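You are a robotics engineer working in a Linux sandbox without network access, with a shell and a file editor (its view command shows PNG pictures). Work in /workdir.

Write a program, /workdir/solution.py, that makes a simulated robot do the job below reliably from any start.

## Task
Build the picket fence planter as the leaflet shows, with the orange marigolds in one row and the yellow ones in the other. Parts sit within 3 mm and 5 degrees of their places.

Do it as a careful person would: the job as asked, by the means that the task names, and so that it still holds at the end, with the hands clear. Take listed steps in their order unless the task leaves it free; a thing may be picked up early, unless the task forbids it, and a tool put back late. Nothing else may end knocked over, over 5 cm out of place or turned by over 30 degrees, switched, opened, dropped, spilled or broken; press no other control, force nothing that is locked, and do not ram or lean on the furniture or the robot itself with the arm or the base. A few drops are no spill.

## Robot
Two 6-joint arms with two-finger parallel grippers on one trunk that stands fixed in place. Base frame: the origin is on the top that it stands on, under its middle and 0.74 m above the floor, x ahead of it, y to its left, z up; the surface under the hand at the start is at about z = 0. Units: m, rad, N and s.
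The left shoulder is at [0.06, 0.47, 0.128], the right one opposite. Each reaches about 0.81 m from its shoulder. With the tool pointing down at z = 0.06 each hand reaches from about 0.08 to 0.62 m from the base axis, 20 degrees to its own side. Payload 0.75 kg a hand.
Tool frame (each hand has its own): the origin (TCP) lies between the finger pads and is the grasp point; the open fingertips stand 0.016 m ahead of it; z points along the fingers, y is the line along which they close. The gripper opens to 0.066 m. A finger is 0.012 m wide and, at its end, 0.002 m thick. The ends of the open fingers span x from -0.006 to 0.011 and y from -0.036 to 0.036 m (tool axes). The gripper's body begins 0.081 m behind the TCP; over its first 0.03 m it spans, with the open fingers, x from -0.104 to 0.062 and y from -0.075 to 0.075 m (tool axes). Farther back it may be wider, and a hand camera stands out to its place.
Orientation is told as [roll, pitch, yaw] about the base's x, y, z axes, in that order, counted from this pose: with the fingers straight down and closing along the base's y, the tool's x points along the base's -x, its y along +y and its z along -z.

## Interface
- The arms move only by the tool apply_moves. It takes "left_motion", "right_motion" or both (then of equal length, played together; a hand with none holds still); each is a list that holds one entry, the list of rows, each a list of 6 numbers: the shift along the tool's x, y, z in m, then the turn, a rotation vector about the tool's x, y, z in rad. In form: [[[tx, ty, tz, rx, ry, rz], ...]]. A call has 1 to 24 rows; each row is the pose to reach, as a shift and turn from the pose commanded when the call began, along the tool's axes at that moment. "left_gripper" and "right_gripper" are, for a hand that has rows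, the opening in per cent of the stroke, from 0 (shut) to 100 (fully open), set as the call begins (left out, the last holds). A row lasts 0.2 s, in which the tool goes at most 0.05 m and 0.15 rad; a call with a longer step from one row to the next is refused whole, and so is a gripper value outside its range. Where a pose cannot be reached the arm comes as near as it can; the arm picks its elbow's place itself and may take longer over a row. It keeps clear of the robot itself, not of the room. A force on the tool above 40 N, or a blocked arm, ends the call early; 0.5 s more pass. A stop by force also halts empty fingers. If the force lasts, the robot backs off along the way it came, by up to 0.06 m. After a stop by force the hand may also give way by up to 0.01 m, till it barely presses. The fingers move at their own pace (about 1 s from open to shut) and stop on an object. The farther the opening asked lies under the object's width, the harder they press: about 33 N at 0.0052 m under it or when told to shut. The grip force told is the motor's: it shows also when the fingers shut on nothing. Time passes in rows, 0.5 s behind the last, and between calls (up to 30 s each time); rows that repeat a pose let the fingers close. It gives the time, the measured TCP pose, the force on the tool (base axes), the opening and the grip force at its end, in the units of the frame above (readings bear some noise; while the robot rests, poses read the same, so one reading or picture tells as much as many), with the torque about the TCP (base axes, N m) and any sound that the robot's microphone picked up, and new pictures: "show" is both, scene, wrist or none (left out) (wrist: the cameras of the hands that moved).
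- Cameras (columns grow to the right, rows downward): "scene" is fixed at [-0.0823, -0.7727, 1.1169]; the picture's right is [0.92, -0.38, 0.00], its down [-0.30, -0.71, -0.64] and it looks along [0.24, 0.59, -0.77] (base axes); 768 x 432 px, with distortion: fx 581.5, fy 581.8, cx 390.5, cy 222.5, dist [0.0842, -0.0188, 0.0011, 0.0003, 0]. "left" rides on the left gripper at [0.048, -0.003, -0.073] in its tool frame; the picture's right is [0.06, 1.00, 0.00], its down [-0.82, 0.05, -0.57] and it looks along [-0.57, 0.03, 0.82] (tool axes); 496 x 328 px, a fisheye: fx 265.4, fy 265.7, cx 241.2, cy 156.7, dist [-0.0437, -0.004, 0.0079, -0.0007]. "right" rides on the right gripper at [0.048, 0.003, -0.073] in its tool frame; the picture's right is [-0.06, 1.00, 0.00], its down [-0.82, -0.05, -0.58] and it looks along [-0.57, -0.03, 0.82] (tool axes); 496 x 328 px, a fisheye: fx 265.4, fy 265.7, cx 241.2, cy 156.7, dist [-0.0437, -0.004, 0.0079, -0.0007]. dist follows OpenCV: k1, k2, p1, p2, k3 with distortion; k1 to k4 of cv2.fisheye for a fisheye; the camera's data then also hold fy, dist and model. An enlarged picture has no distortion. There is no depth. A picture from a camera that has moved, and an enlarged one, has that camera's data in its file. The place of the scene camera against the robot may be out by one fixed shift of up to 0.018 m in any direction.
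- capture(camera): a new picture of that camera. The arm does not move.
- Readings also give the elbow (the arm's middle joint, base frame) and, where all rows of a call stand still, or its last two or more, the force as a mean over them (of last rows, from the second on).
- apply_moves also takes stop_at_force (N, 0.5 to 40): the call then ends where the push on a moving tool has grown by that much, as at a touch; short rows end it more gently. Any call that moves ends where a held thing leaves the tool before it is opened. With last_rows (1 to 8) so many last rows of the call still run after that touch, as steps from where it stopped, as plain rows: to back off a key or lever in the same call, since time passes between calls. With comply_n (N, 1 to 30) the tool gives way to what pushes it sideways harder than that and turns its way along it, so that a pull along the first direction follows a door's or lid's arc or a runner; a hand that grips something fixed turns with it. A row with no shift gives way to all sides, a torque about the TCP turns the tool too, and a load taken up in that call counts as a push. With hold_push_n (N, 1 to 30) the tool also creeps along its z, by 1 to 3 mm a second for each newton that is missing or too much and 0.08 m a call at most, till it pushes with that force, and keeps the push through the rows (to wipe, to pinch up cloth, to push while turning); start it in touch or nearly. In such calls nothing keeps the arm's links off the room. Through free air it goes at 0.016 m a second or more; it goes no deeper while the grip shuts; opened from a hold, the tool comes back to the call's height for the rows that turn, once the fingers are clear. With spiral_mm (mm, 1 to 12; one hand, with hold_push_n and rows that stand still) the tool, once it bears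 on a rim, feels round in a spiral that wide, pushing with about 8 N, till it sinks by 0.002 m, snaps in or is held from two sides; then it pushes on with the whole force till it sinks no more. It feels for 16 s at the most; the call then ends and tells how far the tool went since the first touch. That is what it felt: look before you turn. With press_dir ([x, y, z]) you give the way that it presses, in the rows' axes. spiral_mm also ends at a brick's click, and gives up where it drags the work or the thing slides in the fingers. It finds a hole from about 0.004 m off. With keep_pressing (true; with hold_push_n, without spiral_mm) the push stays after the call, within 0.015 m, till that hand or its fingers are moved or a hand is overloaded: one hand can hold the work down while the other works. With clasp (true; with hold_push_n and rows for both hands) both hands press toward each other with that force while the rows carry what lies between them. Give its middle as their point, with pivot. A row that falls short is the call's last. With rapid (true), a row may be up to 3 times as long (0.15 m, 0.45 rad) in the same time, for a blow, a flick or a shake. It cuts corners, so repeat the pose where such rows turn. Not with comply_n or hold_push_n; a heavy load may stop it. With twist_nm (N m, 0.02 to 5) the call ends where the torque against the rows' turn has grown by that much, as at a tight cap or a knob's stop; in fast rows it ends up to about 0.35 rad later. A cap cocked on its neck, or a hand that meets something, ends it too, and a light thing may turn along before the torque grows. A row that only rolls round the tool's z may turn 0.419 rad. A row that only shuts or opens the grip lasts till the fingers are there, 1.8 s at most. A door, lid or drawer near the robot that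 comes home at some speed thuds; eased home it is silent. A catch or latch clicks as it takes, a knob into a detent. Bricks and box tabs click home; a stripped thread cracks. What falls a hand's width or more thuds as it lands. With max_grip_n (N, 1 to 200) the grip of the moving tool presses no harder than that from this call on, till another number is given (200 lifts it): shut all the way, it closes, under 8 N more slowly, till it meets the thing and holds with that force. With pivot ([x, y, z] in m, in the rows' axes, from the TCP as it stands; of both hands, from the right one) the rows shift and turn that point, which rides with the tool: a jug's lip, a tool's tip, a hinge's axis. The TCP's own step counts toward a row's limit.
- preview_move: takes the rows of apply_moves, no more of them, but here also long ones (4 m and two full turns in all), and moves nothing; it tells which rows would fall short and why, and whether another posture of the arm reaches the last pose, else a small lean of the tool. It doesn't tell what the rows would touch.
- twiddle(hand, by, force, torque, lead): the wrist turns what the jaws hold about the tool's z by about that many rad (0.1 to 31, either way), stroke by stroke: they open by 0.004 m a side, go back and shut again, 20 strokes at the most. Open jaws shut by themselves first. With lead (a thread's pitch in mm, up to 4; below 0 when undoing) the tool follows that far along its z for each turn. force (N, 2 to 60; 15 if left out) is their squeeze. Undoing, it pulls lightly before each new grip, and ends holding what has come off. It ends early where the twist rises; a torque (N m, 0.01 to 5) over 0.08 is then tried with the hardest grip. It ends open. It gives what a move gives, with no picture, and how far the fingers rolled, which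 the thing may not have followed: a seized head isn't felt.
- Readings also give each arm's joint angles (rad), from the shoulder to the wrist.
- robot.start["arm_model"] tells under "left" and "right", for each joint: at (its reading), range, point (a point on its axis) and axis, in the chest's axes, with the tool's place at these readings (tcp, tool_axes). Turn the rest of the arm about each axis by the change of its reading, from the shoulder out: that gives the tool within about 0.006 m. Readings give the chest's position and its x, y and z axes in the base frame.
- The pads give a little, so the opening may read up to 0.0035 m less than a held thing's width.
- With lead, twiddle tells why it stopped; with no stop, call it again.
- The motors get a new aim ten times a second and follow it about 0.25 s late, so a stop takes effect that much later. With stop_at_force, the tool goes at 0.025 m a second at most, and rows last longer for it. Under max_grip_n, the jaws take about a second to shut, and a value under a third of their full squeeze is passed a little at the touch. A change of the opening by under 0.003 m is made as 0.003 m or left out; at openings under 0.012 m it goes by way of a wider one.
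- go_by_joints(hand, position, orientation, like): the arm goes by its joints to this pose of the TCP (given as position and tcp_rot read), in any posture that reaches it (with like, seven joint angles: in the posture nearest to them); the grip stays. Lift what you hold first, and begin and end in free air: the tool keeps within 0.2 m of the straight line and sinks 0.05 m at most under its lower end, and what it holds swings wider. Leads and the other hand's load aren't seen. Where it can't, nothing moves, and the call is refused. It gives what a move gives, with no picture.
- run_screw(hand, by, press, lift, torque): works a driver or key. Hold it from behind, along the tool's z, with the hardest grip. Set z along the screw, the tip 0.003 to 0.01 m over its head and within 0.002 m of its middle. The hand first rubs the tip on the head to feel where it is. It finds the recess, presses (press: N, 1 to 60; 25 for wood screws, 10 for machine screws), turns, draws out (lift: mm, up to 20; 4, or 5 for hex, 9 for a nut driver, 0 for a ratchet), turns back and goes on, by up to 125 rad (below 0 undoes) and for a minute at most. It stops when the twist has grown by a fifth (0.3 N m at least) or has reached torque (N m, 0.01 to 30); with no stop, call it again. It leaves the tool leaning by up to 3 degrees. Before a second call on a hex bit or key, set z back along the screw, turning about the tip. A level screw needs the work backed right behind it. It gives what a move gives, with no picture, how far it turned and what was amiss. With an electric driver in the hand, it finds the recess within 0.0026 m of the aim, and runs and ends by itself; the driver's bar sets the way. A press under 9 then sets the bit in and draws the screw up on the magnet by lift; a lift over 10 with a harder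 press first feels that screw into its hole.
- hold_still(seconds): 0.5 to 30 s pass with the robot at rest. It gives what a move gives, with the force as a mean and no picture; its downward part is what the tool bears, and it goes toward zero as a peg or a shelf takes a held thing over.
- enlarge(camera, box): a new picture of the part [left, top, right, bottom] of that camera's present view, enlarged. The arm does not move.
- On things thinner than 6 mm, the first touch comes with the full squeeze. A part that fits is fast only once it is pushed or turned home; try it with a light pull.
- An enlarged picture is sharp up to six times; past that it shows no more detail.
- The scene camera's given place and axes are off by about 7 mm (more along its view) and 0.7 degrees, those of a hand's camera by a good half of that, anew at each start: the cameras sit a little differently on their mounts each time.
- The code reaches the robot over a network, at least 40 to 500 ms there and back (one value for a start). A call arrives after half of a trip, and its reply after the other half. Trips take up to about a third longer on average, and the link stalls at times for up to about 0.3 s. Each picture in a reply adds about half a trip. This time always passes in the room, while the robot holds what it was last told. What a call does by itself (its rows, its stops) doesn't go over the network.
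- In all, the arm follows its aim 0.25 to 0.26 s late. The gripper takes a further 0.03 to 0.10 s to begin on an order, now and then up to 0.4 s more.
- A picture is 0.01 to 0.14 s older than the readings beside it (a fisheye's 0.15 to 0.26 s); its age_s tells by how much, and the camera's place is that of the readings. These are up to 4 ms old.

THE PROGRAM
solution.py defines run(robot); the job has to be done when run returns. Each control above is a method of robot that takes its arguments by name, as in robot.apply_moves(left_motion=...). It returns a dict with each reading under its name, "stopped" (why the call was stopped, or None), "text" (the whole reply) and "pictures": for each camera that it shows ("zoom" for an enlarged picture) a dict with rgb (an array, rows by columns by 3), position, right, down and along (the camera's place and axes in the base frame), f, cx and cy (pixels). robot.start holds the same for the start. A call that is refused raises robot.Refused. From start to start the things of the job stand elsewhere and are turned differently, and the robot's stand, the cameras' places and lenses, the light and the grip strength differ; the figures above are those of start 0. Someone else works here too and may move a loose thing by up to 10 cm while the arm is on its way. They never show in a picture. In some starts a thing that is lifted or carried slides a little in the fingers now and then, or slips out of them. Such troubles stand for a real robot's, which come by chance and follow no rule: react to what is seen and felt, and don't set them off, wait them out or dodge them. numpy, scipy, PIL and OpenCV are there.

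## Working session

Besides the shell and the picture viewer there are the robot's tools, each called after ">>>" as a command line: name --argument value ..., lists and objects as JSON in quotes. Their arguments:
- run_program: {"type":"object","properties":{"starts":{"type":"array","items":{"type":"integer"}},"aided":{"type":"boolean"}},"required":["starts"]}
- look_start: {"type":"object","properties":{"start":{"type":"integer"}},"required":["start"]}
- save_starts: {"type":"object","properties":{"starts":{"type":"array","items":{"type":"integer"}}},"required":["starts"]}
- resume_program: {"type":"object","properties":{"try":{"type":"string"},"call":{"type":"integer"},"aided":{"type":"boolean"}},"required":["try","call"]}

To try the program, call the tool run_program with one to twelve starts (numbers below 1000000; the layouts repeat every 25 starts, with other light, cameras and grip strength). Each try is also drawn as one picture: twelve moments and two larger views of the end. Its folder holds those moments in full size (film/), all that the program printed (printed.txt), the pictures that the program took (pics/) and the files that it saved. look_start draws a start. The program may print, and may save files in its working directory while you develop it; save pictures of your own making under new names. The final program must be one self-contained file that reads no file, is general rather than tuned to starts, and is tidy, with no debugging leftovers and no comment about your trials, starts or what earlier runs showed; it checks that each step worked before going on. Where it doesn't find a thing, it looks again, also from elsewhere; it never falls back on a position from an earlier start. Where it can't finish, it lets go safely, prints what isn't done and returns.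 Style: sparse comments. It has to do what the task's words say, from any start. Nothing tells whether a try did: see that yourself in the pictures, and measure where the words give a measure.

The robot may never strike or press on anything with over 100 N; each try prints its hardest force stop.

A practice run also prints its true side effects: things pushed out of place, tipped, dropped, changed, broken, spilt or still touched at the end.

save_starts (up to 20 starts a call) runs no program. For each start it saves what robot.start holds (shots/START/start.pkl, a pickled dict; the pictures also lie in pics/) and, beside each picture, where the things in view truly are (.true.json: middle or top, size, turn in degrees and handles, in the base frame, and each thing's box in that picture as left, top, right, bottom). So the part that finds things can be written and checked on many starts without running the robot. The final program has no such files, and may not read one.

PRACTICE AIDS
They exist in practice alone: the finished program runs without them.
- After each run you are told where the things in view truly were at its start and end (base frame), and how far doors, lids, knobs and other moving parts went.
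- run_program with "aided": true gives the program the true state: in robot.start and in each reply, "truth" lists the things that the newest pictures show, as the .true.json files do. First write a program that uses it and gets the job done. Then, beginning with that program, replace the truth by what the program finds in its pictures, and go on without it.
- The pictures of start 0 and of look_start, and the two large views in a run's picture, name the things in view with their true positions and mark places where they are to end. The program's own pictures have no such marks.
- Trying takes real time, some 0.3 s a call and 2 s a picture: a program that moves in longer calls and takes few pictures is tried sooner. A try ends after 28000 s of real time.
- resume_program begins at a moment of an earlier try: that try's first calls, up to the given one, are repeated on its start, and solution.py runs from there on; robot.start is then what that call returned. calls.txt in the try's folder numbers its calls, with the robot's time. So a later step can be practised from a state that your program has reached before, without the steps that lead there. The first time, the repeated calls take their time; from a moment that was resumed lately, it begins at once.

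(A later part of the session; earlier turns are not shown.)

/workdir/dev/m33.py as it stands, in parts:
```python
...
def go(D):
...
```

```bash
cd /workdir; cat dev/m33.py | head -60; cat dev/endsum.py
```

```text
import numpy as np
# base, block, 2 long, 2 short (x y), base yaw, block yaw, flowers (x y z)
D={
144:("410 -89 410 -89 385 -123 434 -55 481 -140 338 -38",144,-36,"432 -126 67 388 -52 82 352 -66 67 470 -110 82 390 -93 67 429 -80 82"),
145:("282 -49 282 -50 323 -52 240 -46 288 38 275 -136",-95,-94,"267 12 67 302 -17 82 263 -88 67 301 -63 82 264 -38 67 294 -116 82"),
146:("408 -16 408 -16 407 -59 409 25 495 -19 321 -13",178,-2,"444 -35 67 469 -1 82 397 -32 67 369 2 82 347 -30 67 423 4 82"),
147:("359 -11 360 -12 401 -19 318 -5 375 74 345 -98",-100,80,"338 -45 67 374 -26 82 343 4 67 386 22 82 351 51 67 365 -80 82"),
148:("441 -46 442 -45 441 -87 442 -3 355 -43 529 -48",178,178,"507 -31 67 478 -62 82 457 -30 67 377 -60 82 407 -28 67 427 -61 82"),
149:("326 -176 326 -177 295 -205 356 -147 385 -239 266 -113",134,-46,"337 -216 67 312 -135 82 270 -146 67 385 -210 82 305 -177 67 346 -171 82"),
150:("285 -41 286 -40 243 -44 327 -38 291 -127 280 46",-86,94,"266 24 67 300 2 82 269 -80 67 306 -103 82 269 -26 67 304 -53 82"),
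151:("457 -52 458 -52 486 -82 428 -22 394 -112 520 8",44,44,"494 3 67 495 -40 82 456 -32 67 428 -109 82 421 -65 67 460 -71 82"),
152:("399 -65 400 -65 367 -92 432 -37 343 2 456 -130",131,131,"348 -30 67 457 -102 82 376 -67 67 419 -62 82 414 -105 67 387 -23 82"),
153:("404 -49 404 -48 362 -48 447 -49 404 39 405 -135",-90,-91,"390 16 67 422 -109 82 389 -37 67 423 -63 82 384 -83 67 422 -8 82"),
154:("390 -158 389 -157 347 -162 432 -155 383 -71 396 -245",-86,94,"369 -146 67 410 -168 82 365 -95 67 411 -216 82 376 -194 67 405 -121 82"),
155:("300 -54 301 -55 341 -45 259 -64 319 -139 281 31",-77,103,"271 1 67 307 -12 82 295 -97 67 332 -115 82 283 -48 67 322 -65 82"),
}
H=np.array([(62.5,17.5),(12.5,17.5),(-37.5,17.5)]);H=np.vstack([H,-H])
def go(D):
  A=[]
  for s,(p,yb,yk,f) in D.items():
    P=np.array(p.split(),float).reshape(-1,2);F=np.array(f.split(),float).reshape(-1,3)
    d=P[4]-P[5];y=np.degrees(np.arctan2(d[1],d[0]));w=lambda a:(a-yk+90)%180-90
    y=yk+np.clip(np.mean([w(y),w(yb),0]),-.5,.5);c,n=np.cos(np.radians(y)),np.sin(np.radians(y));R=np.array([[c,-n],[n,c]])
    mid=P[[0,2,3,4,5]].mean(0);L=np.abs((P-mid)@R)-[(0,0),(0,0),(0,42),(0,42),(87,0),(87,0)]
    k=np.clip(mid,P[1]-.5,P[1]+.5)*.5+P[1]*.5
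    G=(F[:,:2]-k)@R;i=np.linalg.norm(G[:,None]-H,axis=2).argmin(1);E=G-H[i];e=np.linalg.norm(E,axis=1);o=F[:,2]>75
    print(s,'block/panels max %.1f'%np.linalg.norm(L,axis=1).max(),'rows ok',len(set(i[o]//3))==1 and len(set(i))==6,'orange',e[o].round(1),'yellow',e[~o].round(1),E[e>3].round(1).tolist());A+=list(e[o])
  print(np.mean(A),np.std(A))
if __name__=='__main__': go(D)
import pickle,sys,numpy as np
np.set_printoptions(precision=2,suppress=True)
A=[];Y=[]
for s in map(int,sys.argv[1:]):
    out,sh,K,_=pickle.load(open('/tmp/ef%d.pkl'%s,'rb'));r={True:[],False:[]};tilt=[]
    for o in out:
        heart,mid=(126.5,70) if o['o'] else (96.5,55)
        head=o['piv']+np.radians(o['slope'])*(heart-18);m=head*(mid-18)/(heart-18)
        t=o['truth']-(o['base']-o['blk']);k=np.abs(m).argmax();sg=np.sign(m)
        (A if o['o'] else Y).append([abs(m[k]),abs(m[1-k]),t[k]*sg[k],t[1-k]*sg[1-k]]);r[o['o']].append((np.linalg.norm(m),abs(m[1-k])))
        tilt.append(np.degrees(np.linalg.norm(head)/(heart-18)))
    O=np.array(r[True]);print(s,'orange',O[:,0],'sideways part',O[:,1],'yellow',np.array(r[False])[:,0],'max tilt %.1f'%max(tilt))
for n,X in(('orange',np.array(A)),('yellow',np.array(Y))):
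    print(n,'main part: pictures %.2f sd %.2f | reported %.2f sd %.2f | sideways: residual mean %.2f sd %.2f'%(X[:,0].mean(),X[:,0].std(),X[:,2].mean(),X[:,2].std(),(X[:,3]-X[:,1]).mean(),(X[:,3]-X[:,1]).std()))
```

```bash
cd /workdir && rm -rf old/src12 && cp -r src old/src12 && cp solution.py old/solution_src12.py
```

```text
(no output)
```

>>> run_program --starts '[184,190,191,192,193,194,195,196,197,198,199,200]'

```text
start 184: the program ran to its end; ended at 1682 s after 1009 calls; force stops 0; side effects: none; picture: runs/044_start184/film.png
truly, at the start (base frame, m): planter base middle [0.347, 0.012, 0.035], turned -89.0 degrees; stem block middle [0.223, -0.004, 0.018], turned -71.0 degrees; long fence panel middle [0.411, 0.358, 0.043], turned -114.0 degrees; long fence panel middle [0.462, 0.334, 0.043], turned -114.0 degrees; short fence panel middle [0.444, -0.299, 0.043], turned -89.0 degrees; short fence panel middle [0.5, -0.297, 0.043], turned -89.0 degrees; plastic marigold middle [0.269, 0.169, 0.091], turned 44.0 degrees; plastic marigold middle [0.472, -0.018, 0.011], turned -152.0 degrees; plastic marigold middle [0.225, 0.302, 0.011], turned 80.0 degrees; plastic marigold middle [0.287, -0.364, 0.011], turned 127.0 degrees; plastic marigold middle [0.305, -0.259, 0.011], turned -104.0 degrees; plastic marigold middle [0.476, -0.136, 0.011], turned -165.0 degrees; flower stand middle [0.295, -0.165, 0.02], turned 0.0 degrees; flower stand middle [0.285, 0.171, 0.02], turned 7.0 degrees; short panel holder middle [0.472, -0.298, 0.01], turned -89.0 degrees; leaflet middle [0.637, 0.029, 0.133], turned -87.0 degrees
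truly, at the end (base frame, m): planter base middle [0.342, -0.018, 0.035], turned -88.0 degrees; stem block middle [0.342, -0.019, 0.03], turned -88.0 degrees; long fence panel middle [0.385, -0.017, 0.047], turned -89.0 degrees; long fence panel middle [0.301, -0.019, 0.047], turned -89.0 degrees; short fence panel middle [0.341, 0.069, 0.047], turned -178.0 degrees; short fence panel middle [0.345, -0.105, 0.047], turned 2.0 degrees; plastic marigold middle [0.326, -0.058, 0.067], turned -141.0 degrees; plastic marigold middle [0.359, 0.016, 0.082], turned 1.0 degrees; plastic marigold middle [0.326, -0.008, 0.067], turned 75.0 degrees; plastic marigold middle [0.361, -0.033, 0.082], turned 96.0 degrees; plastic marigold middle [0.325, 0.041, 0.067], turned 98.0 degrees; plastic marigold middle [0.36, -0.084, 0.082], turned -143.0 degrees; long panel holder middle [0.437, 0.346, 0.01], turned -115.0 degrees; short panel holder middle [0.472, -0.298, 0.01], turned -89.0 degrees; flower stand middle [0.295, -0.165, 0.02], turned 0.0 degrees; flower stand middle [0.285, 0.171, 0.02], turned 7.0 degrees
Setback: the two cameras do not agree on where the base and the stem block are
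Setback: the yellow marigold does not go in

start 190: the program ran to its end; ended at 1530 s after 928 calls; force stops 0; side effects: none; picture: runs/044_start190/film.png
truly, at the start (base frame, m): planter base middle [0.423, -0.162, 0.035], turned -3.0 degrees; stem block middle [0.228, -0.149, 0.018], turned 85.0 degrees; long fence panel middle [0.428, 0.23, 0.043], turned -98.0 degrees; long fence panel middle [0.484, 0.222, 0.043], turned -98.0 degrees; short fence panel middle [0.356, -0.379, 0.043], turned -102.0 degrees; short fence panel middle [0.411, -0.39, 0.043], turned -102.0 degrees; plastic marigold middle [0.339, 0.189, 0.012], turned -179.0 degrees; plastic marigold middle [0.459, -0.014, 0.011], turned 169.0 degrees; plastic marigold middle [0.376, 0.002, 0.011], turned -39.0 degrees; plastic marigold middle [0.053, -0.184, 0.01], turned 0.0 degrees; plastic marigold middle [0.238, -0.357, 0.011], turned -102.0 degrees; plastic marigold middle [0.243, -0.45, 0.01], turned -158.0 degrees; flower stand middle [0.295, -0.265, 0.02], turned 0.0 degrees; flower stand middle [0.295, 0.065, 0.02], turned 0.0 degrees; long panel holder middle [0.456, 0.226, 0.01], turned -98.0 degrees; short panel holder middle [0.384, -0.385, 0.01], turned -102.0 degrees
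truly, at the end (base frame, m): planter base middle [0.425, -0.161, 0.035], turned -3.0 degrees; stem block middle [0.425, -0.161, 0.03], turned 177.0 degrees; long fence panel middle [0.428, -0.119, 0.047], turned 177.0 degrees; long fence panel middle [0.423, -0.202, 0.047], turned 177.0 degrees; short fence panel middle [0.337, -0.156, 0.047], turned -93.0 degrees; short fence panel middle [0.512, -0.166, 0.047], turned -93.0 degrees; plastic marigold middle [0.438, -0.146, 0.067], turned 14.0 degrees; plastic marigold middle [0.465, -0.18, 0.082], turned -165.0 degrees; plastic marigold middle [0.391, -0.14, 0.067], turned 86.0 degrees; plastic marigold middle [0.36, -0.173, 0.082], turned 67.0 degrees; plastic marigold middle [0.491, -0.149, 0.067], turned -149.0 degrees; plastic marigold middle [0.414, -0.178, 0.082], turned -149.0 degrees; short panel holder middle [0.389, -0.385, 0.01], turned -102.0 degrees; flower stand middle [0.295, -0.265, 0.02], turned 0.0 degrees; long panel holder middle [0.457, 0.226, 0.01], turned -99.0 degrees
Setback: the right arm stopped: out of reach

start 191: the program ran to its end; ended at 1480 s after 882 calls; force stops 0; side effects: none; picture: runs/044_start191/film.png
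truly, at the start (base frame, m): planter base middle [0.384, -0.107, 0.035], turned 97.0 degrees; stem block middle [0.243, -0.123, 0.018], turned -95.0 degrees; long fence panel middle [0.335, 0.193, 0.043], turned -94.0 degrees; long fence panel middle [0.39, 0.189, 0.043], turned -94.0 degrees; short fence panel middle [0.251, -0.376, 0.043], turned -59.0 degrees; short fence panel middle [0.3, -0.348, 0.043], turned -59.0 degrees; plastic marigold middle [0.101, 0.158, 0.011], turned 104.0 degrees; plastic marigold middle [0.5, 0.116, 0.01], turned -21.0 degrees; plastic marigold middle [0.504, 0.17, 0.011], turned -110.0 degrees; plastic marigold middle [0.446, -0.344, 0.01], turned -4.0 degrees; plastic marigold middle [0.108, -0.082, 0.011], turned -48.0 degrees; plastic marigold middle [0.327, -0.53, 0.01], turned -147.0 degrees; flower stand middle [0.295, 0.065, 0.02], turned 0.0 degrees; flower stand middle [0.295, -0.265, 0.02], turned 0.0 degrees; long panel holder middle [0.362, 0.191, 0.01], turned -94.0 degrees; short panel holder middle [0.276, -0.362, 0.01], turned -59.0 degrees
truly, at the end (base frame, m): planter base middle [0.386, -0.109, 0.035], turned 97.0 degrees; stem block middle [0.387, -0.108, 0.03], turned 97.0 degrees; long fence panel middle [0.345, -0.114, 0.047], turned -83.0 degrees; long fence panel middle [0.429, -0.104, 0.047], turned -83.0 degrees; short fence panel middle [0.376, -0.022, 0.047], turned -173.0 degrees; short fence panel middle [0.397, -0.195, 0.047], turned 7.0 degrees; plastic marigold middle [0.376, -0.149, 0.067], turned 61.0 degrees; plastic marigold middle [0.4, -0.071, 0.082], turned -83.0 degrees; plastic marigold middle [0.367, -0.096, 0.067], turned -160.0 degrees; plastic marigold middle [0.413,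 -0.17, 0.082], turned 170.0 degrees; plastic marigold middle [0.364, -0.047, 0.067], turned 100.0 degrees; plastic marigold middle [0.405, -0.116, 0.082], turned 98.0 degrees; short panel holder middle [0.278, -0.361, 0.01], turned -59.0 degrees; flower stand middle [0.295, -0.265, 0.02], turned 0.0 degrees; long panel holder middle [0.363, 0.191, 0.01], turned -94.0 degrees
Setback: the yellow marigold is not where it was

start 192: the program ran to its end; ended at 2033 s after 1184 calls; force stops 0; side effects: none; picture: runs/044_start192/film.png
truly, at the start (base frame, m): planter base middle [0.44, -0.046, 0.035], turned -134.0 degrees; stem block middle [0.273, -0.036, 0.018], turned 84.0 degrees; long fence panel middle [0.434, 0.26, 0.043], turned -60.0 degrees; long fence panel middle [0.483, 0.288, 0.043], turned -60.0 degrees; short fence panel middle [0.372, -0.33, 0.043], turned -90.0 degrees; short fence panel middle [0.428, -0.33, 0.043], turned -90.0 degrees; plastic marigold middle [0.161, -0.073, 0.011], turned -169.0 degrees; plastic marigold middle [0.317, 0.191, 0.011], turned -119.0 degrees; plastic marigold middle [0.329, 0.314, 0.011], turned -86.0 degrees; plastic marigold middle [0.268, -0.31, 0.01], turned -161.0 degrees; plastic marigold middle [0.58, -0.313, 0.011], turned -111.0 degrees; plastic marigold middle [0.177, -0.297, 0.01], turned -141.0 degrees; flower stand middle [0.345, 0.115, 0.02], turned 0.0 degrees; flower stand middle [0.345, -0.215, 0.02], turned 0.0 degrees; long panel holder middle [0.459, 0.274, 0.01], turned -60.0 degrees; short panel holder middle [0.4, -0.33, 0.01], turned -90.0 degrees
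truly, at the end (base frame, m): planter base middle [0.442, -0.045, 0.035], turned -134.0 degrees; stem block middle [0.442, -0.046, 0.03], turned 46.0 degrees; long fence panel middle [0.412, -0.015, 0.047], turned -134.0 degrees; long fence panel middle [0.473, -0.074, 0.047], turned -134.0 degrees; short fence panel middle [0.503, 0.017, 0.047], turned 136.0 degrees; short fence panel middle [0.382, -0.107, 0.047], turned 136.0 degrees; plastic marigold middle [0.441, -0.024, 0.067], turned 40.0 degrees; plastic marigold middle [0.412, -0.1, 0.082], turned 60.0 degrees; plastic marigold middle [0.476, 0.012, 0.067], turned -13.0 degrees; plastic marigold middle [0.482, -0.028, 0.082], turned 100.0 degrees; plastic marigold middle [0.406, -0.061, 0.067], turned 46.0 degrees; plastic marigold middle [0.447, -0.064, 0.082], turned 80.0 degrees; short panel holder middle [0.401, -0.33, 0.01], turned -90.0 degrees; flower stand middle [0.345, -0.215, 0.02], turned 0.0 degrees; long panel holder middle [0.46, 0.275, 0.01], turned -60.0 degrees; flower stand middle [0.345, 0.115, 0.02], turned 0.0 degrees

start 193: the program ran to its end; ended at 1619 s after 953 calls; force stops 0; side effects: none; picture: runs/044_start193/film.png
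truly, at the start (base frame, m): planter base middle [0.436, -0.074, 0.035], turned 174.0 degrees; stem block middle [0.234, -0.038, 0.018], turned -74.0 degrees; long fence panel middle [0.455, 0.261, 0.043], turned -80.0 degrees; long fence panel middle [0.51, 0.271, 0.043], turned -80.0 degrees; short fence panel middle [0.372, -0.33, 0.043], turned -90.0 degrees; short fence panel middle [0.428, -0.33, 0.043], turned -90.0 degrees; plastic marigold middle [0.458, 0.074, 0.011], turned -84.0 degrees; plastic marigold middle [0.179, 0.148, 0.011], turned 36.0 degrees; plastic marigold middle [0.334, 0.281, 0.011], turned -118.0 degrees; plastic marigold middle [0.194, -0.276, 0.01], turned -76.0 degrees; plastic marigold middle [0.462, -0.261, 0.011], turned -90.0 degrees; plastic marigold middle [0.466, -0.455, 0.011], turned -65.0 degrees; flower stand middle [0.345, -0.215, 0.02], turned 0.0 degrees; flower stand middle [0.345, 0.115, 0.02], turned 0.0 degrees; short panel holder middle [0.4, -0.33, 0.01], turned -90.0 degrees; long panel holder middle [0.482, 0.266, 0.01], turned -80.0 degrees
truly, at the end (base frame, m): planter base middle [0.436, -0.07, 0.035], turned 174.0 degrees; stem block middle [0.436, -0.071, 0.03], turned -6.0 degrees; long fence panel middle [0.431, -0.112, 0.047], turned 174.0 degrees; long fence panel middle [0.439, -0.029, 0.047], turned -6.0 degrees; short fence panel middle [0.522, -0.079, 0.047], turned 85.0 degrees; short fence panel middle [0.349, -0.062, 0.047], turned -95.0 degrees; plastic marigold middle [0.448, -0.056, 0.067], turned -111.0 degrees; plastic marigold middle [0.369, -0.082, 0.082], turned 40.0 degrees; plastic marigold middle [0.502, -0.062, 0.067], turned -6.0 degrees; plastic marigold middle [0.469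, -0.091, 0.082], turned 171.0 degrees; plastic marigold middle [0.402, -0.052, 0.067], turned 43.0 degrees; plastic marigold middle [0.424, -0.086, 0.082], turned 170.0 degrees; short panel holder middle [0.402, -0.33, 0.01], turned -90.0 degrees; flower stand middle [0.345, -0.215, 0.02], turned 0.0 degrees; long panel holder middle [0.483, 0.266, 0.01], turned -80.0 degrees; flower stand middle [0.345, 0.115, 0.02], turned 0.0 degrees
Setback: the left arm stopped: stopped in row 7 (left hand): the held thing left the tool; the commanded pose is now the measured one

start 194: the program ran to its end; ended at 1814 s after 937 calls; force stops 0; side effects: none; picture: runs/044_start194/film.png
truly, at the start (base frame, m): planter base middle [0.408, -0.088, 0.035], turned 144.0 degrees; stem block middle [0.149, -0.165, 0.018], turned -136.0 degrees; long fence panel middle [0.322, 0.228, 0.043], turned -89.0 degrees; long fence panel middle [0.378, 0.229, 0.043], turned -89.0 degrees; short fence panel middle [0.242, -0.405, 0.043], turned -82.0 degrees; short fence panel middle [0.298, -0.398, 0.043], turned -82.0 degrees; plastic marigold middle [0.536, 0.211, 0.012], turned 86.0 degrees; plastic marigold middle [0.177, -0.034, 0.01], turned 80.0 degrees; plastic marigold middle [0.239, 0.159, 0.011], turned 163.0 degrees; plastic marigold middle [0.468, -0.264, 0.01], turned 10.0 degrees; plastic marigold middle [0.445, -0.449, 0.011], turned -34.0 degrees; plastic marigold middle [0.394, -0.288, 0.01], turned 0.0 degrees; flower stand middle [0.279, -0.281, 0.02], turned 0.0 degrees; flower stand middle [0.295, 0.065, 0.02], turned 0.0 degrees; long panel holder middle [0.35, 0.229, 0.01], turned -89.0 degrees; short panel holder middle [0.27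, -0.401, 0.01], turned -82.0 degrees
truly, at the end (base frame, m): planter base middle [0.411, -0.09, 0.035], turned 144.0 degrees; stem block middle [0.411, -0.09, 0.03], turned -35.0 degrees; long fence panel middle [0.386, -0.125, 0.047], turned -36.0 degrees; long fence panel middle [0.435, -0.056, 0.047], turned 144.0 degrees; short fence panel middle [0.481, -0.14, 0.047], turned 54.0 degrees; short fence panel middle [0.34, -0.039, 0.047], turned 54.0 degrees; plastic marigold middle [0.433, -0.129, 0.067], turned 56.0 degrees; plastic marigold middle [0.388, -0.054, 0.082], turned -35.0 degrees; plastic marigold middle [0.352, -0.069, 0.067], turned 55.0 degrees; plastic marigold middle [0.475, -0.113, 0.082], turned -153.0 degrees; plastic marigold middle [0.394, -0.097, 0.067], turned 119.0 degrees; plastic marigold middle [0.434, -0.084, 0.082], turned -35.0 degrees; short panel holder middle [0.272, -0.401, 0.01], turned -83.0 degrees; flower stand middle [0.279, -0.281, 0.02], turned 0.0 degrees; long panel holder middle [0.353, 0.229, 0.01], turned -89.0 degrees
Setback: the yellow marigold does not go in

start 195: the program ran to its end; ended at 1351 s after 846 calls; force stops 0; side effects: none; picture: runs/044_start195/film.png
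truly, at the start (base frame, m): planter base middle [0.282, -0.049, 0.035], turned -94.0 degrees; stem block middle [0.175, -0.05, 0.018], turned -90.0 degrees; long fence panel middle [0.332, 0.277, 0.043], turned -77.0 degrees; long fence panel middle [0.386, 0.29, 0.043], turned -77.0 degrees; short fence panel middle [0.372, -0.325, 0.043], turned -69.0 degrees; short fence panel middle [0.424, -0.305, 0.043], turned -69.0 degrees; plastic marigold middle [0.229, 0.293, 0.011], turned -1.0 degrees; plastic marigold middle [0.176, 0.269, 0.01], turned 32.0 degrees; plastic marigold middle [0.055, 0.205, 0.012], turned 77.0 degrees; plastic marigold middle [0.097, -0.27, 0.01], turned 48.0 degrees; plastic marigold middle [0.036, -0.115, 0.011], turned 71.0 degrees; plastic marigold middle [0.399, -0.145, 0.01], turned -1.0 degrees; long panel holder middle [0.359, 0.284, 0.01], turned -77.0 degrees; flower stand middle [0.198, 0.101, 0.02], turned -3.0 degrees; flower stand middle [0.207, -0.239, 0.02], turned 5.0 degrees; leaflet middle [0.573, 0.042, 0.133], turned -95.0 degrees
truly, at the end (base frame, m): planter base middle [0.283, -0.049, 0.035], turned -94.0 degrees; stem block middle [0.282, -0.048, 0.03], turned -95.0 degrees; long fence panel middle [0.325, -0.052, 0.047], turned 86.0 degrees; long fence panel middle [0.241, -0.046, 0.047], turned -94.0 degrees; short fence panel middle [0.289, 0.038, 0.047], turned -4.0 degrees; short fence panel middle [0.276, -0.135, 0.047], turned -4.0 degrees; plastic marigold middle [0.268, 0.014, 0.067], turned -34.0 degrees; plastic marigold middle [0.303, -0.01, 0.082], turned -40.0 degrees; plastic marigold middle [0.264, -0.083, 0.067], turned 98.0 degrees; plastic marigold middle [0.3, -0.065, 0.082],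 turned 116.0 degrees; plastic marigold middle [0.268, -0.033, 0.067], turned 129.0 degrees; plastic marigold middle [0.294, -0.115, 0.082], turned -149.0 degrees; short panel holder middle [0.4, -0.315, 0.01], turned -69.0 degrees; long panel holder middle [0.36, 0.284, 0.01], turned -77.0 degrees; flower stand middle [0.207, -0.239, 0.02], turned 5.0 degrees; stock carton middle [0.62, -0.57, 0.055], turned -93.0 degrees

start 196: the program ran to its end; ended at 1882 s after 995 calls; force stops 0; side effects: none; picture: runs/044_start196/film.png
truly, at the start (base frame, m): planter base middle [0.406, -0.017, 0.035], turned 178.0 degrees; stem block middle [0.228, -0.029, 0.018], turned -82.0 degrees; long fence panel middle [0.295, 0.325, 0.043], turned -79.0 degrees; long fence panel middle [0.35, 0.336, 0.043], turned -79.0 degrees; short fence panel middle [0.373, -0.307, 0.043], turned -90.0 degrees; short fence panel middle [0.429, -0.307, 0.043], turned -90.0 degrees; plastic marigold middle [0.483, 0.238, 0.011], turned -141.0 degrees; plastic marigold middle [0.267, 0.089, 0.01], turned 110.0 degrees; plastic marigold middle [0.42, 0.142, 0.011], turned -8.0 degrees; plastic marigold middle [0.132, -0.063, 0.011], turned -156.0 degrees; plastic marigold middle [0.454, -0.151, 0.011], turned 43.0 degrees; plastic marigold middle [0.181, -0.278, 0.01], turned 13.0 degrees; long panel holder middle [0.323, 0.33, 0.01], turned -79.0 degrees; flower stand middle [0.295, -0.165, 0.02], turned 0.0 degrees; flower stand middle [0.271, 0.163, 0.02], turned 3.0 degrees; short panel holder middle [0.401, -0.307, 0.01], turned -90.0 degrees
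truly, at the end (base frame, m): planter base middle [0.41, -0.017, 0.035], turned 179.0 degrees; stem block middle [0.411, -0.017, 0.03], turned 0.0 degrees; long fence panel middle [0.41, -0.06, 0.047], turned -1.0 degrees; long fence panel middle [0.411, 0.025, 0.047], turned -1.0 degrees; short fence panel middle [0.498, -0.017, 0.047], turned 89.0 degrees; short fence panel middle [0.323, -0.016, 0.047], turned 89.0 degrees; plastic marigold middle [0.45, -0.036, 0.067], turned 120.0 degrees; plastic marigold middle [0.471, 0.0, 0.082], turned -129.0 degrees; plastic marigold middle [0.4, -0.034, 0.067], turned 89.0 degrees; plastic marigold middle [0.371, 0.0, 0.082], turned 80.0 degrees; plastic marigold middle [0.35, -0.036, 0.067], turned 63.0 degrees; plastic marigold middle [0.426, 0.002, 0.082], turned 144.0 degrees; long panel holder middle [0.326, 0.331, 0.01], turned -79.0 degrees; short panel holder middle [0.405, -0.307, 0.01], turned -91.0 degrees; flower stand middle [0.271, 0.163, 0.02], turned 3.0 degrees; flower stand middle [0.295, -0.165, 0.02], turned 0.0 degrees
Setback: the long panel does not go in

start 197: the program ran to its end; ended at 1719 s after 934 calls; force stops 0; side effects: none; picture: runs/044_start197/film.png
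truly, at the start (base frame, m): planter base middle [0.359, -0.012, 0.035], turned -100.0 degrees; stem block middle [0.231, 0.001, 0.018], turned -93.0 degrees; long fence panel middle [0.404, 0.318, 0.043], turned -65.0 degrees; long fence panel middle [0.454, 0.342, 0.043], turned -65.0 degrees; short fence panel middle [0.322, -0.28, 0.043], turned -90.0 degrees; short fence panel middle [0.378, -0.28, 0.043], turned -90.0 degrees; plastic marigold middle [0.453, 0.178, 0.012], turned 67.0 degrees; plastic marigold middle [0.268, 0.342, 0.01], turned -162.0 degrees; plastic marigold middle [0.103, 0.229, 0.011], turned -40.0 degrees; plastic marigold middle [0.216, -0.325, 0.011], turned -125.0 degrees; plastic marigold middle [0.11, -0.053, 0.011], turned 109.0 degrees; plastic marigold middle [0.482, -0.288, 0.011], turned -14.0 degrees; long panel holder middle [0.429, 0.33, 0.01], turned -65.0 degrees; flower stand middle [0.295, 0.165, 0.02], turned 0.0 degrees; flower stand middle [0.295, -0.165, 0.02], turned 0.0 degrees; short panel holder middle [0.35, -0.28, 0.01], turned -90.0 degrees
truly, at the end (base frame, m): planter base middle [0.361, -0.014, 0.035], turned -100.0 degrees; stem block middle [0.361, -0.014, 0.03], turned 80.0 degrees; long fence panel middle [0.402, -0.022, 0.047], turned -101.0 degrees; long fence panel middle [0.32, -0.007, 0.047], turned -100.0 degrees; short fence panel middle [0.377, 0.071, 0.047], turned 170.0 degrees; short fence panel middle [0.345, -0.099, 0.047], turned 170.0 degrees; plastic marigold middle [0.356, 0.053, 0.067], turned -11.0 degrees; plastic marigold middle [0.385, 0.017, 0.082], turned 99.0 degrees; plastic marigold middle [0.339, -0.046, 0.067], turned 77.0 degrees; plastic marigold middle [0.377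, -0.027, 0.082], turned 80.0 degrees; plastic marigold middle [0.347, 0.0, 0.067], turned 41.0 degrees; plastic marigold middle [0.366, -0.081, 0.082], turned -151.0 degrees; long panel holder middle [0.428, 0.33, 0.01], turned -65.0 degrees; short panel holder middle [0.35, -0.28, 0.01], turned -90.0 degrees; flower stand middle [0.295, 0.165, 0.02], turned 0.0 degrees; flower stand middle [0.295, -0.165, 0.02], turned 0.0 degrees

start 198: the program ran to its end; ended at 1615 s after 878 calls; force stops 0; side effects: none; picture: runs/044_start198/film.png
truly, at the start (base frame, m): planter base middle [0.438, -0.046, 0.035], turned 179.0 degrees; stem block middle [0.215, -0.068, 0.018], turned -21.0 degrees; long fence panel middle [0.403, 0.334, 0.043], turned -51.0 degrees; long fence panel middle [0.446, 0.369, 0.043], turned -51.0 degrees; short fence panel middle [0.234, -0.269, 0.043], turned -97.0 degrees; short fence panel middle [0.29, -0.276, 0.043], turned -97.0 degrees; plastic marigold middle [0.279, 0.062, 0.011], turned -60.0 degrees; plastic marigold middle [0.184, 0.274, 0.011], turned -129.0 degrees; plastic marigold middle [0.251, 0.17, 0.051], turned 56.0 degrees; plastic marigold middle [0.442, -0.189, 0.01], turned -172.0 degrees; plastic marigold middle [0.435, -0.258, 0.011], turned -10.0 degrees; plastic marigold middle [0.435, -0.406, 0.011], turned -44.0 degrees; flower stand middle [0.306, 0.172, 0.02], turned -3.0 degrees; flower stand middle [0.295, -0.165, 0.02], turned 0.0 degrees; long panel holder middle [0.425, 0.351, 0.01], turned -51.0 degrees; short panel holder middle [0.262, -0.272, 0.01], turned -97.0 degrees
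truly, at the end (base frame, m): planter base middle [0.443, -0.042, 0.035], turned 179.0 degrees; stem block middle [0.443, -0.042, 0.03], turned -2.0 degrees; long fence panel middle [0.441, -0.083, 0.047], turned 179.0 degrees; long fence panel middle [0.443, 0.0, 0.047], turned -1.0 degrees; short fence panel middle [0.356, -0.04, 0.047], turned -91.0 degrees; short fence panel middle [0.529, -0.044, 0.047], turned -91.0 degrees; plastic marigold middle [0.454, -0.026, 0.067], turned -31.0 degrees; plastic marigold middle [0.483, -0.06, 0.082], turned -17.0 degrees; plastic marigold middle [0.506, -0.028, 0.067], turned -73.0 degrees; plastic marigold middle [0.432, -0.058, 0.082], turned 103.0 degrees; plastic marigold middle [0.408, -0.025, 0.067], turned 50.0 degrees; plastic marigold middle [0.383, -0.058, 0.082], turned 88.0 degrees; long panel holder middle [0.425, 0.352, 0.01], turned -51.0 degrees; short panel holder middle [0.266, -0.273, 0.01], turned -98.0 degrees; flower stand middle [0.306, 0.172, 0.02], turned -3.0 degrees; flower stand middle [0.295, -0.165, 0.02], turned 0.0 degrees

start 199: the program ran to its end; ended at 1589 s after 918 calls; force stops 0; side effects: none; picture: runs/044_start199/film.png
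truly, at the start (base frame, m): planter base middle [0.329, -0.146, 0.035], turned 134.0 degrees; stem block middle [0.164, -0.139, 0.018], turned -82.0 degrees; long fence panel middle [0.341, 0.184, 0.043], turned -58.0 degrees; long fence panel middle [0.389, 0.214, 0.043], turned -58.0 degrees; short fence panel middle [0.218, -0.419, 0.043], turned -102.0 degrees; short fence panel middle [0.272, -0.431, 0.043], turned -102.0 degrees; plastic marigold middle [0.198, 0.247, 0.011], turned -129.0 degrees; plastic marigold middle [0.381, 0.091, 0.018], turned -36.0 degrees; plastic marigold middle [0.132, 0.118, 0.012], turned 150.0 degrees; plastic marigold middle [0.054, -0.166, 0.011], turned -14.0 degrees; plastic marigold middle [0.481, -0.457, 0.011], turned -108.0 degrees; plastic marigold middle [0.052, -0.263, 0.011], turned 152.0 degrees; long panel holder middle [0.365, 0.199, 0.01], turned -58.0 degrees; flower stand middle [0.245, 0.015, 0.02], turned 0.0 degrees; leaflet middle [0.565, -0.152, 0.133], turned -87.0 degrees; flower stand middle [0.245, -0.315, 0.02], turned 0.0 degrees
truly, at the end (base frame, m): planter base middle [0.33, -0.148, 0.035], turned 134.0 degrees; stem block middle [0.331, -0.148, 0.03], turned 134.0 degrees; long fence panel middle [0.3, -0.178, 0.047], turned -46.0 degrees; long fence panel middle [0.361, -0.119, 0.047], turned -46.0 degrees; short fence panel middle [0.392, -0.211, 0.047], turned -136.0 degrees; short fence panel middle [0.27, -0.085, 0.047], turned 44.0 degrees; plastic marigold middle [0.31, -0.148, 0.067], turned 59.0 degrees; plastic marigold middle [0.316, -0.106, 0.082], turned 98.0 degrees; plastic marigold middle [0.344, -0.184, 0.067], turned 115.0 degrees; plastic marigold middle [0.389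, -0.181, 0.082], turned 139.0 degrees; plastic marigold middle [0.277, -0.115, 0.067], turned 141.0 degrees; plastic marigold middle [0.351, -0.142, 0.082], turned 146.0 degrees; short panel holder middle [0.249, -0.426, 0.01], turned -101.0 degrees; flower stand middle [0.245, -0.315, 0.02], turned 0.0 degrees; long panel holder middle [0.365, 0.199, 0.01], turned -58.0 degrees; stock carton middle [0.62, -0.67, 0.055], turned -93.0 degrees
Setback: the stem block is not seen in the hand

start 200: the program ran to its end; ended at 1514 s after 857 calls; force stops 0; side effects: none; picture: runs/044_start200/film.png
truly, at the start (base frame, m): planter base middle [0.284, -0.042, 0.035], turned -86.0 degrees; stem block middle [0.423, -0.112, 0.018], turned -125.0 degrees; long fence panel middle [0.17, 0.284, 0.043], turned -78.0 degrees; long fence panel middle [0.225, 0.295, 0.043], turned -78.0 degrees; short fence panel middle [0.302, -0.362, 0.043], turned -99.0 degrees; short fence panel middle [0.357, -0.371, 0.043], turned -99.0 degrees; plastic marigold middle [0.435, 0.203, 0.012], turned -24.0 degrees; plastic marigold middle [0.333, 0.332, 0.01], turned 48.0 degrees; plastic marigold middle [0.425, -0.004, 0.011], turned 156.0 degrees; plastic marigold middle [0.157, -0.287, 0.011], turned -119.0 degrees; plastic marigold middle [0.103, -0.039, 0.011], turned -169.0 degrees; plastic marigold middle [0.402, -0.249, 0.01], turned 142.0 degrees; flower stand middle [0.245, 0.115, 0.02], turned 0.0 degrees; flower stand middle [0.245, -0.215, 0.02], turned 0.0 degrees; leaflet middle [0.605, -0.053, 0.133], turned -90.0 degrees; long panel holder middle [0.197, 0.29, 0.01], turned -78.0 degrees
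truly, at the end (base frame, m): planter base middle [0.286, -0.043, 0.035], turned -87.0 degrees; stem block middle [0.285, -0.043, 0.03], turned 93.0 degrees; long fence panel middle [0.243, -0.046, 0.047], turned -87.0 degrees; long fence panel middle [0.327, -0.041, 0.047], turned -87.0 degrees; short fence panel middle [0.291, -0.129, 0.047], turned -176.0 degrees; short fence panel middle [0.28, 0.044, 0.047], turned -176.0 degrees; plastic marigold middle [0.266, 0.017, 0.067], turned 0.0 degrees; plastic marigold middle [0.299, -0.002, 0.082], turned -26.0 degrees; plastic marigold middle [0.268, -0.08, 0.067], turned 63.0 degrees; plastic marigold middle [0.302, -0.052, 0.082], turned 122.0 degrees; plastic marigold middle [0.268, -0.029, 0.067], turned 108.0 degrees; plastic marigold middle [0.305, -0.101, 0.082], turned 76.0 degrees; short panel holder middle [0.332, -0.366, 0.01], turned -99.0 degrees; long panel holder middle [0.197, 0.29, 0.01], turned -78.0 degrees; flower stand middle [0.245, -0.215, 0.02], turned 0.0 degrees; stock carton middle [0.62, -0.57, 0.055], turned -93.0 degrees
```

```bash
cd /workdir && cp solution.py old/solution_044.py && cd dev && cat > m44.py <<'EOF'
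from m33 import go
D={
184:("342 -18 342 -19 385 -17 301 -19 341 69 345 -105",-88,-88,"326 -58 67 359 16 82 326 -8 67 361 -33 82 325 41 67 360 -84 82"),
190:("425 -161 425 -161 428 -119 423 -202 337 -156 512 -166",-3,177,"438 -146 67 465 -180 82 391 -140 67 360 -173 82 491 -149 67 414 -178 82"),
191:("386 -109 387 -108 345 -114 429 -104 376 -22 397 -195",97,97,"376 -149 67 400 -71 82 367 -96 67 413 -170 82 364 -47 67 405 -116 82"),
192:("442 -45 442 -46 412 -15 473 -74 503 17 382 -107",-134,46,"441 -24 67 412 -100 82 476 12 67 482 -28 82 406 -61 67 447 -64 82"),
193:("436 -70 436 -71 431 -112 439 -29 522 -79 349 -62",174,-6,"448 -56 67 369 -82 82 502 -62 67 469 -91 82 402 -52 67 424 -86 82"),
194:("411 -90 411 -90 386 -125 435 -56 481 -140 340 -39",144,-35,"433 -129 67 388 -54 82 352 -69 67 475 -113 82 394 -97 67 434 -84 82"),
195:("283 -49 282 -48 325 -52 241 -46 289 38 276 -135",-94,-95,"268 14 67 303 -10 82 264 -83 67 300 -65 82 268 -33 67 294 -115 82"),
196:("410 -17 411 -17 410 -60 411 25 498 -17 323 -16",179,0,"450 -36 67 471 0 82 400 -34 67 371 0 82 350 -36 67 426 2 82"),
197:("361 -14 361 -14 402 -22 320 -7 377 71 345 -99",-100,80,"356 53 67 385 17 82 339 -46 67 377 -27 82 347 0 67 366 -81 82"),
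198:("443 -42 443 -42 441 -83 443 0 356 -40 529 -44",179,-2,"454 -26 67 483 -60 82 506 -28 67 432 -58 82 408 -25 67 383 -58 82"),
199:("330 -148 331 -148 300 -178 361 -119 392 -211 270 -85",134,134,"310 -148 67 316 -106 82 344 -184 67 389 -181 82 277 -115 67 351 -142 82"),
200:("286 -43 285 -43 243 -46 327 -41 291 -129 280 44",-87,93,"266 17 67 299 -2 82 268 -80 67 302 -52 82 268 -29 67 305 -101 82"),
}
if __name__=="__main__": go(D)
EOF
python m44.py; (timeout 560 python endfit.py 044 184 190 191 192 193 194 > /tmp/ef_a.txt 2>&1 & timeout 560 python endfit.py 044 195 196 197 198 199 200 > /tmp/ef_b.txt 2>&1; wait); tail -n 3 /tmp/ef_a.txt /tmp/ef_b.txt; python endsum.py 184 190 191 192 193 194 195 196 197 198 199 200
```

```text
184 block/panels max 1.3 rows ok True orange [3.3 2.5 3.7] yellow [1.2 2.  3.1] [[3.3, 0.3], [2.2, 2.1], [3.3, -1.8]]
190 block/panels max 1.1 rows ok True orange [3.5 2.6 2.4] yellow [1.9 2.9 3.4] [[-3.5, -0.6], [-2.8, 2.1]]
191 block/panels max 0.9 rows ok True orange [2.1 2.2 2.6] yellow [2.5 2.2 2.5] []
192 block/panels max 1.3 rows ok True orange [2.9 3.2 3.1] yellow [2.7 3.  2.5] [[2.9, 1.3], [2.7, 1.4]]
193 block/panels max 0.8 rows ok True orange [2.8 2.5 2.6] yellow [2.4 3.2 3.1] [[2.5, -2.0], [2.0, -2.3]]
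194 block/panels max 0.8 rows ok True orange [2.4 3.3 3. ] yellow [3.5 2.5 3.5] [[3.2, -1.4], [3.1, 1.1], [2.9, 2.0], [2.9, 0.9]]
195 block/panels max 1.1 rows ok True orange [2.3 3.2 3.2] yellow [2.2 2.5 2.6] [[2.8, 1.5], [3.1, -0.5]]
196 block/panels max 1.0 rows ok True orange [2.4 2.5 3.1] yellow [2.2 1.9 2.7] [[2.6, 1.6]]
197 block/panels max 1.0 rows ok True orange [2.7 2.7 2.6] yellow [2.7 2.7 1.6] []
198 block/panels max 0.8 rows ok True orange [3.2 2.4 3.2] yellow [2.1 2.  2.8] [[3.2, 0.5], [3.2, -0.2]]
199 block/panels max 1.0 rows ok True orange [3.3 2.2 3.1] yellow [3.3 3.2 2.2] [[2.0, -2.6], [3.1, -1.1], [2.5, -2.0], [2.8, -1.3]]
200 block/panels max 1.1 rows ok True orange [3.  2.9 3.6] yellow [2.3 2.3 2.7] [[2.7, 1.4], [3.5, 1.0]]
2.8413598737713355 0.4190543528026701
==> /tmp/ef_a.txt <==
    Y 5 vs block [ 2.1 -1.9] 2.79  vs base 3.12  tilt [ 3.3 -2.7] 4.3  pivot [-0.1 -0.1]  minus truth [-0.3  0.5] 0.60
    Y 3 vs block [2.1 0.2] 2.06  vs base 2.91  tilt [3.1 1.3] 3.3  pivot [ 0.  -0.7]  minus truth [ 0.5 -1.1] 0.66
    Y 4 vs block [2. 2.] 2.83  vs base 3.67  tilt [2.7 2.5] 3.7  pivot [0.2 0.3]  minus truth [-0.  0.] 0.66

==> /tmp/ef_b.txt <==
    Y 0 vs block [-1.9 -1.8] 2.56  vs base 2.45  tilt [-3.2 -2.6] 4.1  pivot [ 0.2 -0. ]  minus truth [-0.1 -0.5] 0.68
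    Y 2 vs block [1.  1.6] 1.83  vs base 2.78  tilt [0.5 3.1] 3.2  pivot [ 0.6 -0.4]  minus truth [-0.3  0.7] 0.70
    Y 1 vs block [ 2.  -1.6] 2.59  vs base 2.48  tilt [ 3.  -2.4] 3.9  pivot [ 0.  -0.1]  minus truth [-0.2 -0.3] 0.71
184 orange [2.87 2.54 2.88] sideways part [0.39 0.66 0.56] yellow [1.62 2.47 2.65] max tilt 4.1
190 orange [2.89 2.78 2.43] sideways part [0.59 0.82 0.25] yellow [1.71 2.58 2.35] max tilt 4.0
191 orange [2.5  2.54 2.31] sideways part [0.21 0.01 0.03] yellow [2.69 1.98 1.82] max tilt 4.2
192 orange [3.1  3.04 2.73] sideways part [0.73 0.39 0.15] yellow [2.74 2.79 2.93] max tilt 4.5
193 orange [2.62 2.57 2.59] sideways part [0.25 0.16 0.53] yellow [2.71 2.76 2.64] max tilt 4.3
194 orange [2.61 2.77 2.63] sideways part [0.53 0.41 0.49] yellow [2.77 2.07 2.57] max tilt 4.3
195 orange [2.85 2.31 2.94] sideways part [0.28 0.48 0.  ] yellow [2.   1.92 2.56] max tilt 4.0
196 orange [2.84 2.75 2.17] sideways part [0.47 0.4  0.55] yellow [1.39 1.66 2.13] max tilt 3.3
197 orange [2.95 2.64 2.85] sideways part [0.56 0.63 0.27] yellow [2.81 2.16 2.7 ] max tilt 4.4
198 orange [3.02 1.67 3.07] sideways part [0.44 0.87 0.11] yellow [2.38 2.03 2.65] max tilt 4.1
199 orange [2.61 2.51 2.77] sideways part [0.37 0.41 0.34] yellow [2.31 2.68 2.56] max tilt 4.2
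200 orange [2.73 2.63 3.  ] sideways part [0.44 0.09 0.54] yellow [2.6  1.93 2.53] max tilt 4.0
orange main part: pictures 2.64 sd 0.30 | reported 2.61 sd 0.50 | sideways: residual mean 0.48 sd 0.56
yellow main part: pictures 1.87 sd 0.22 | reported 1.76 sd 0.53 | sideways: residual mean 0.16 sd 0.52
```

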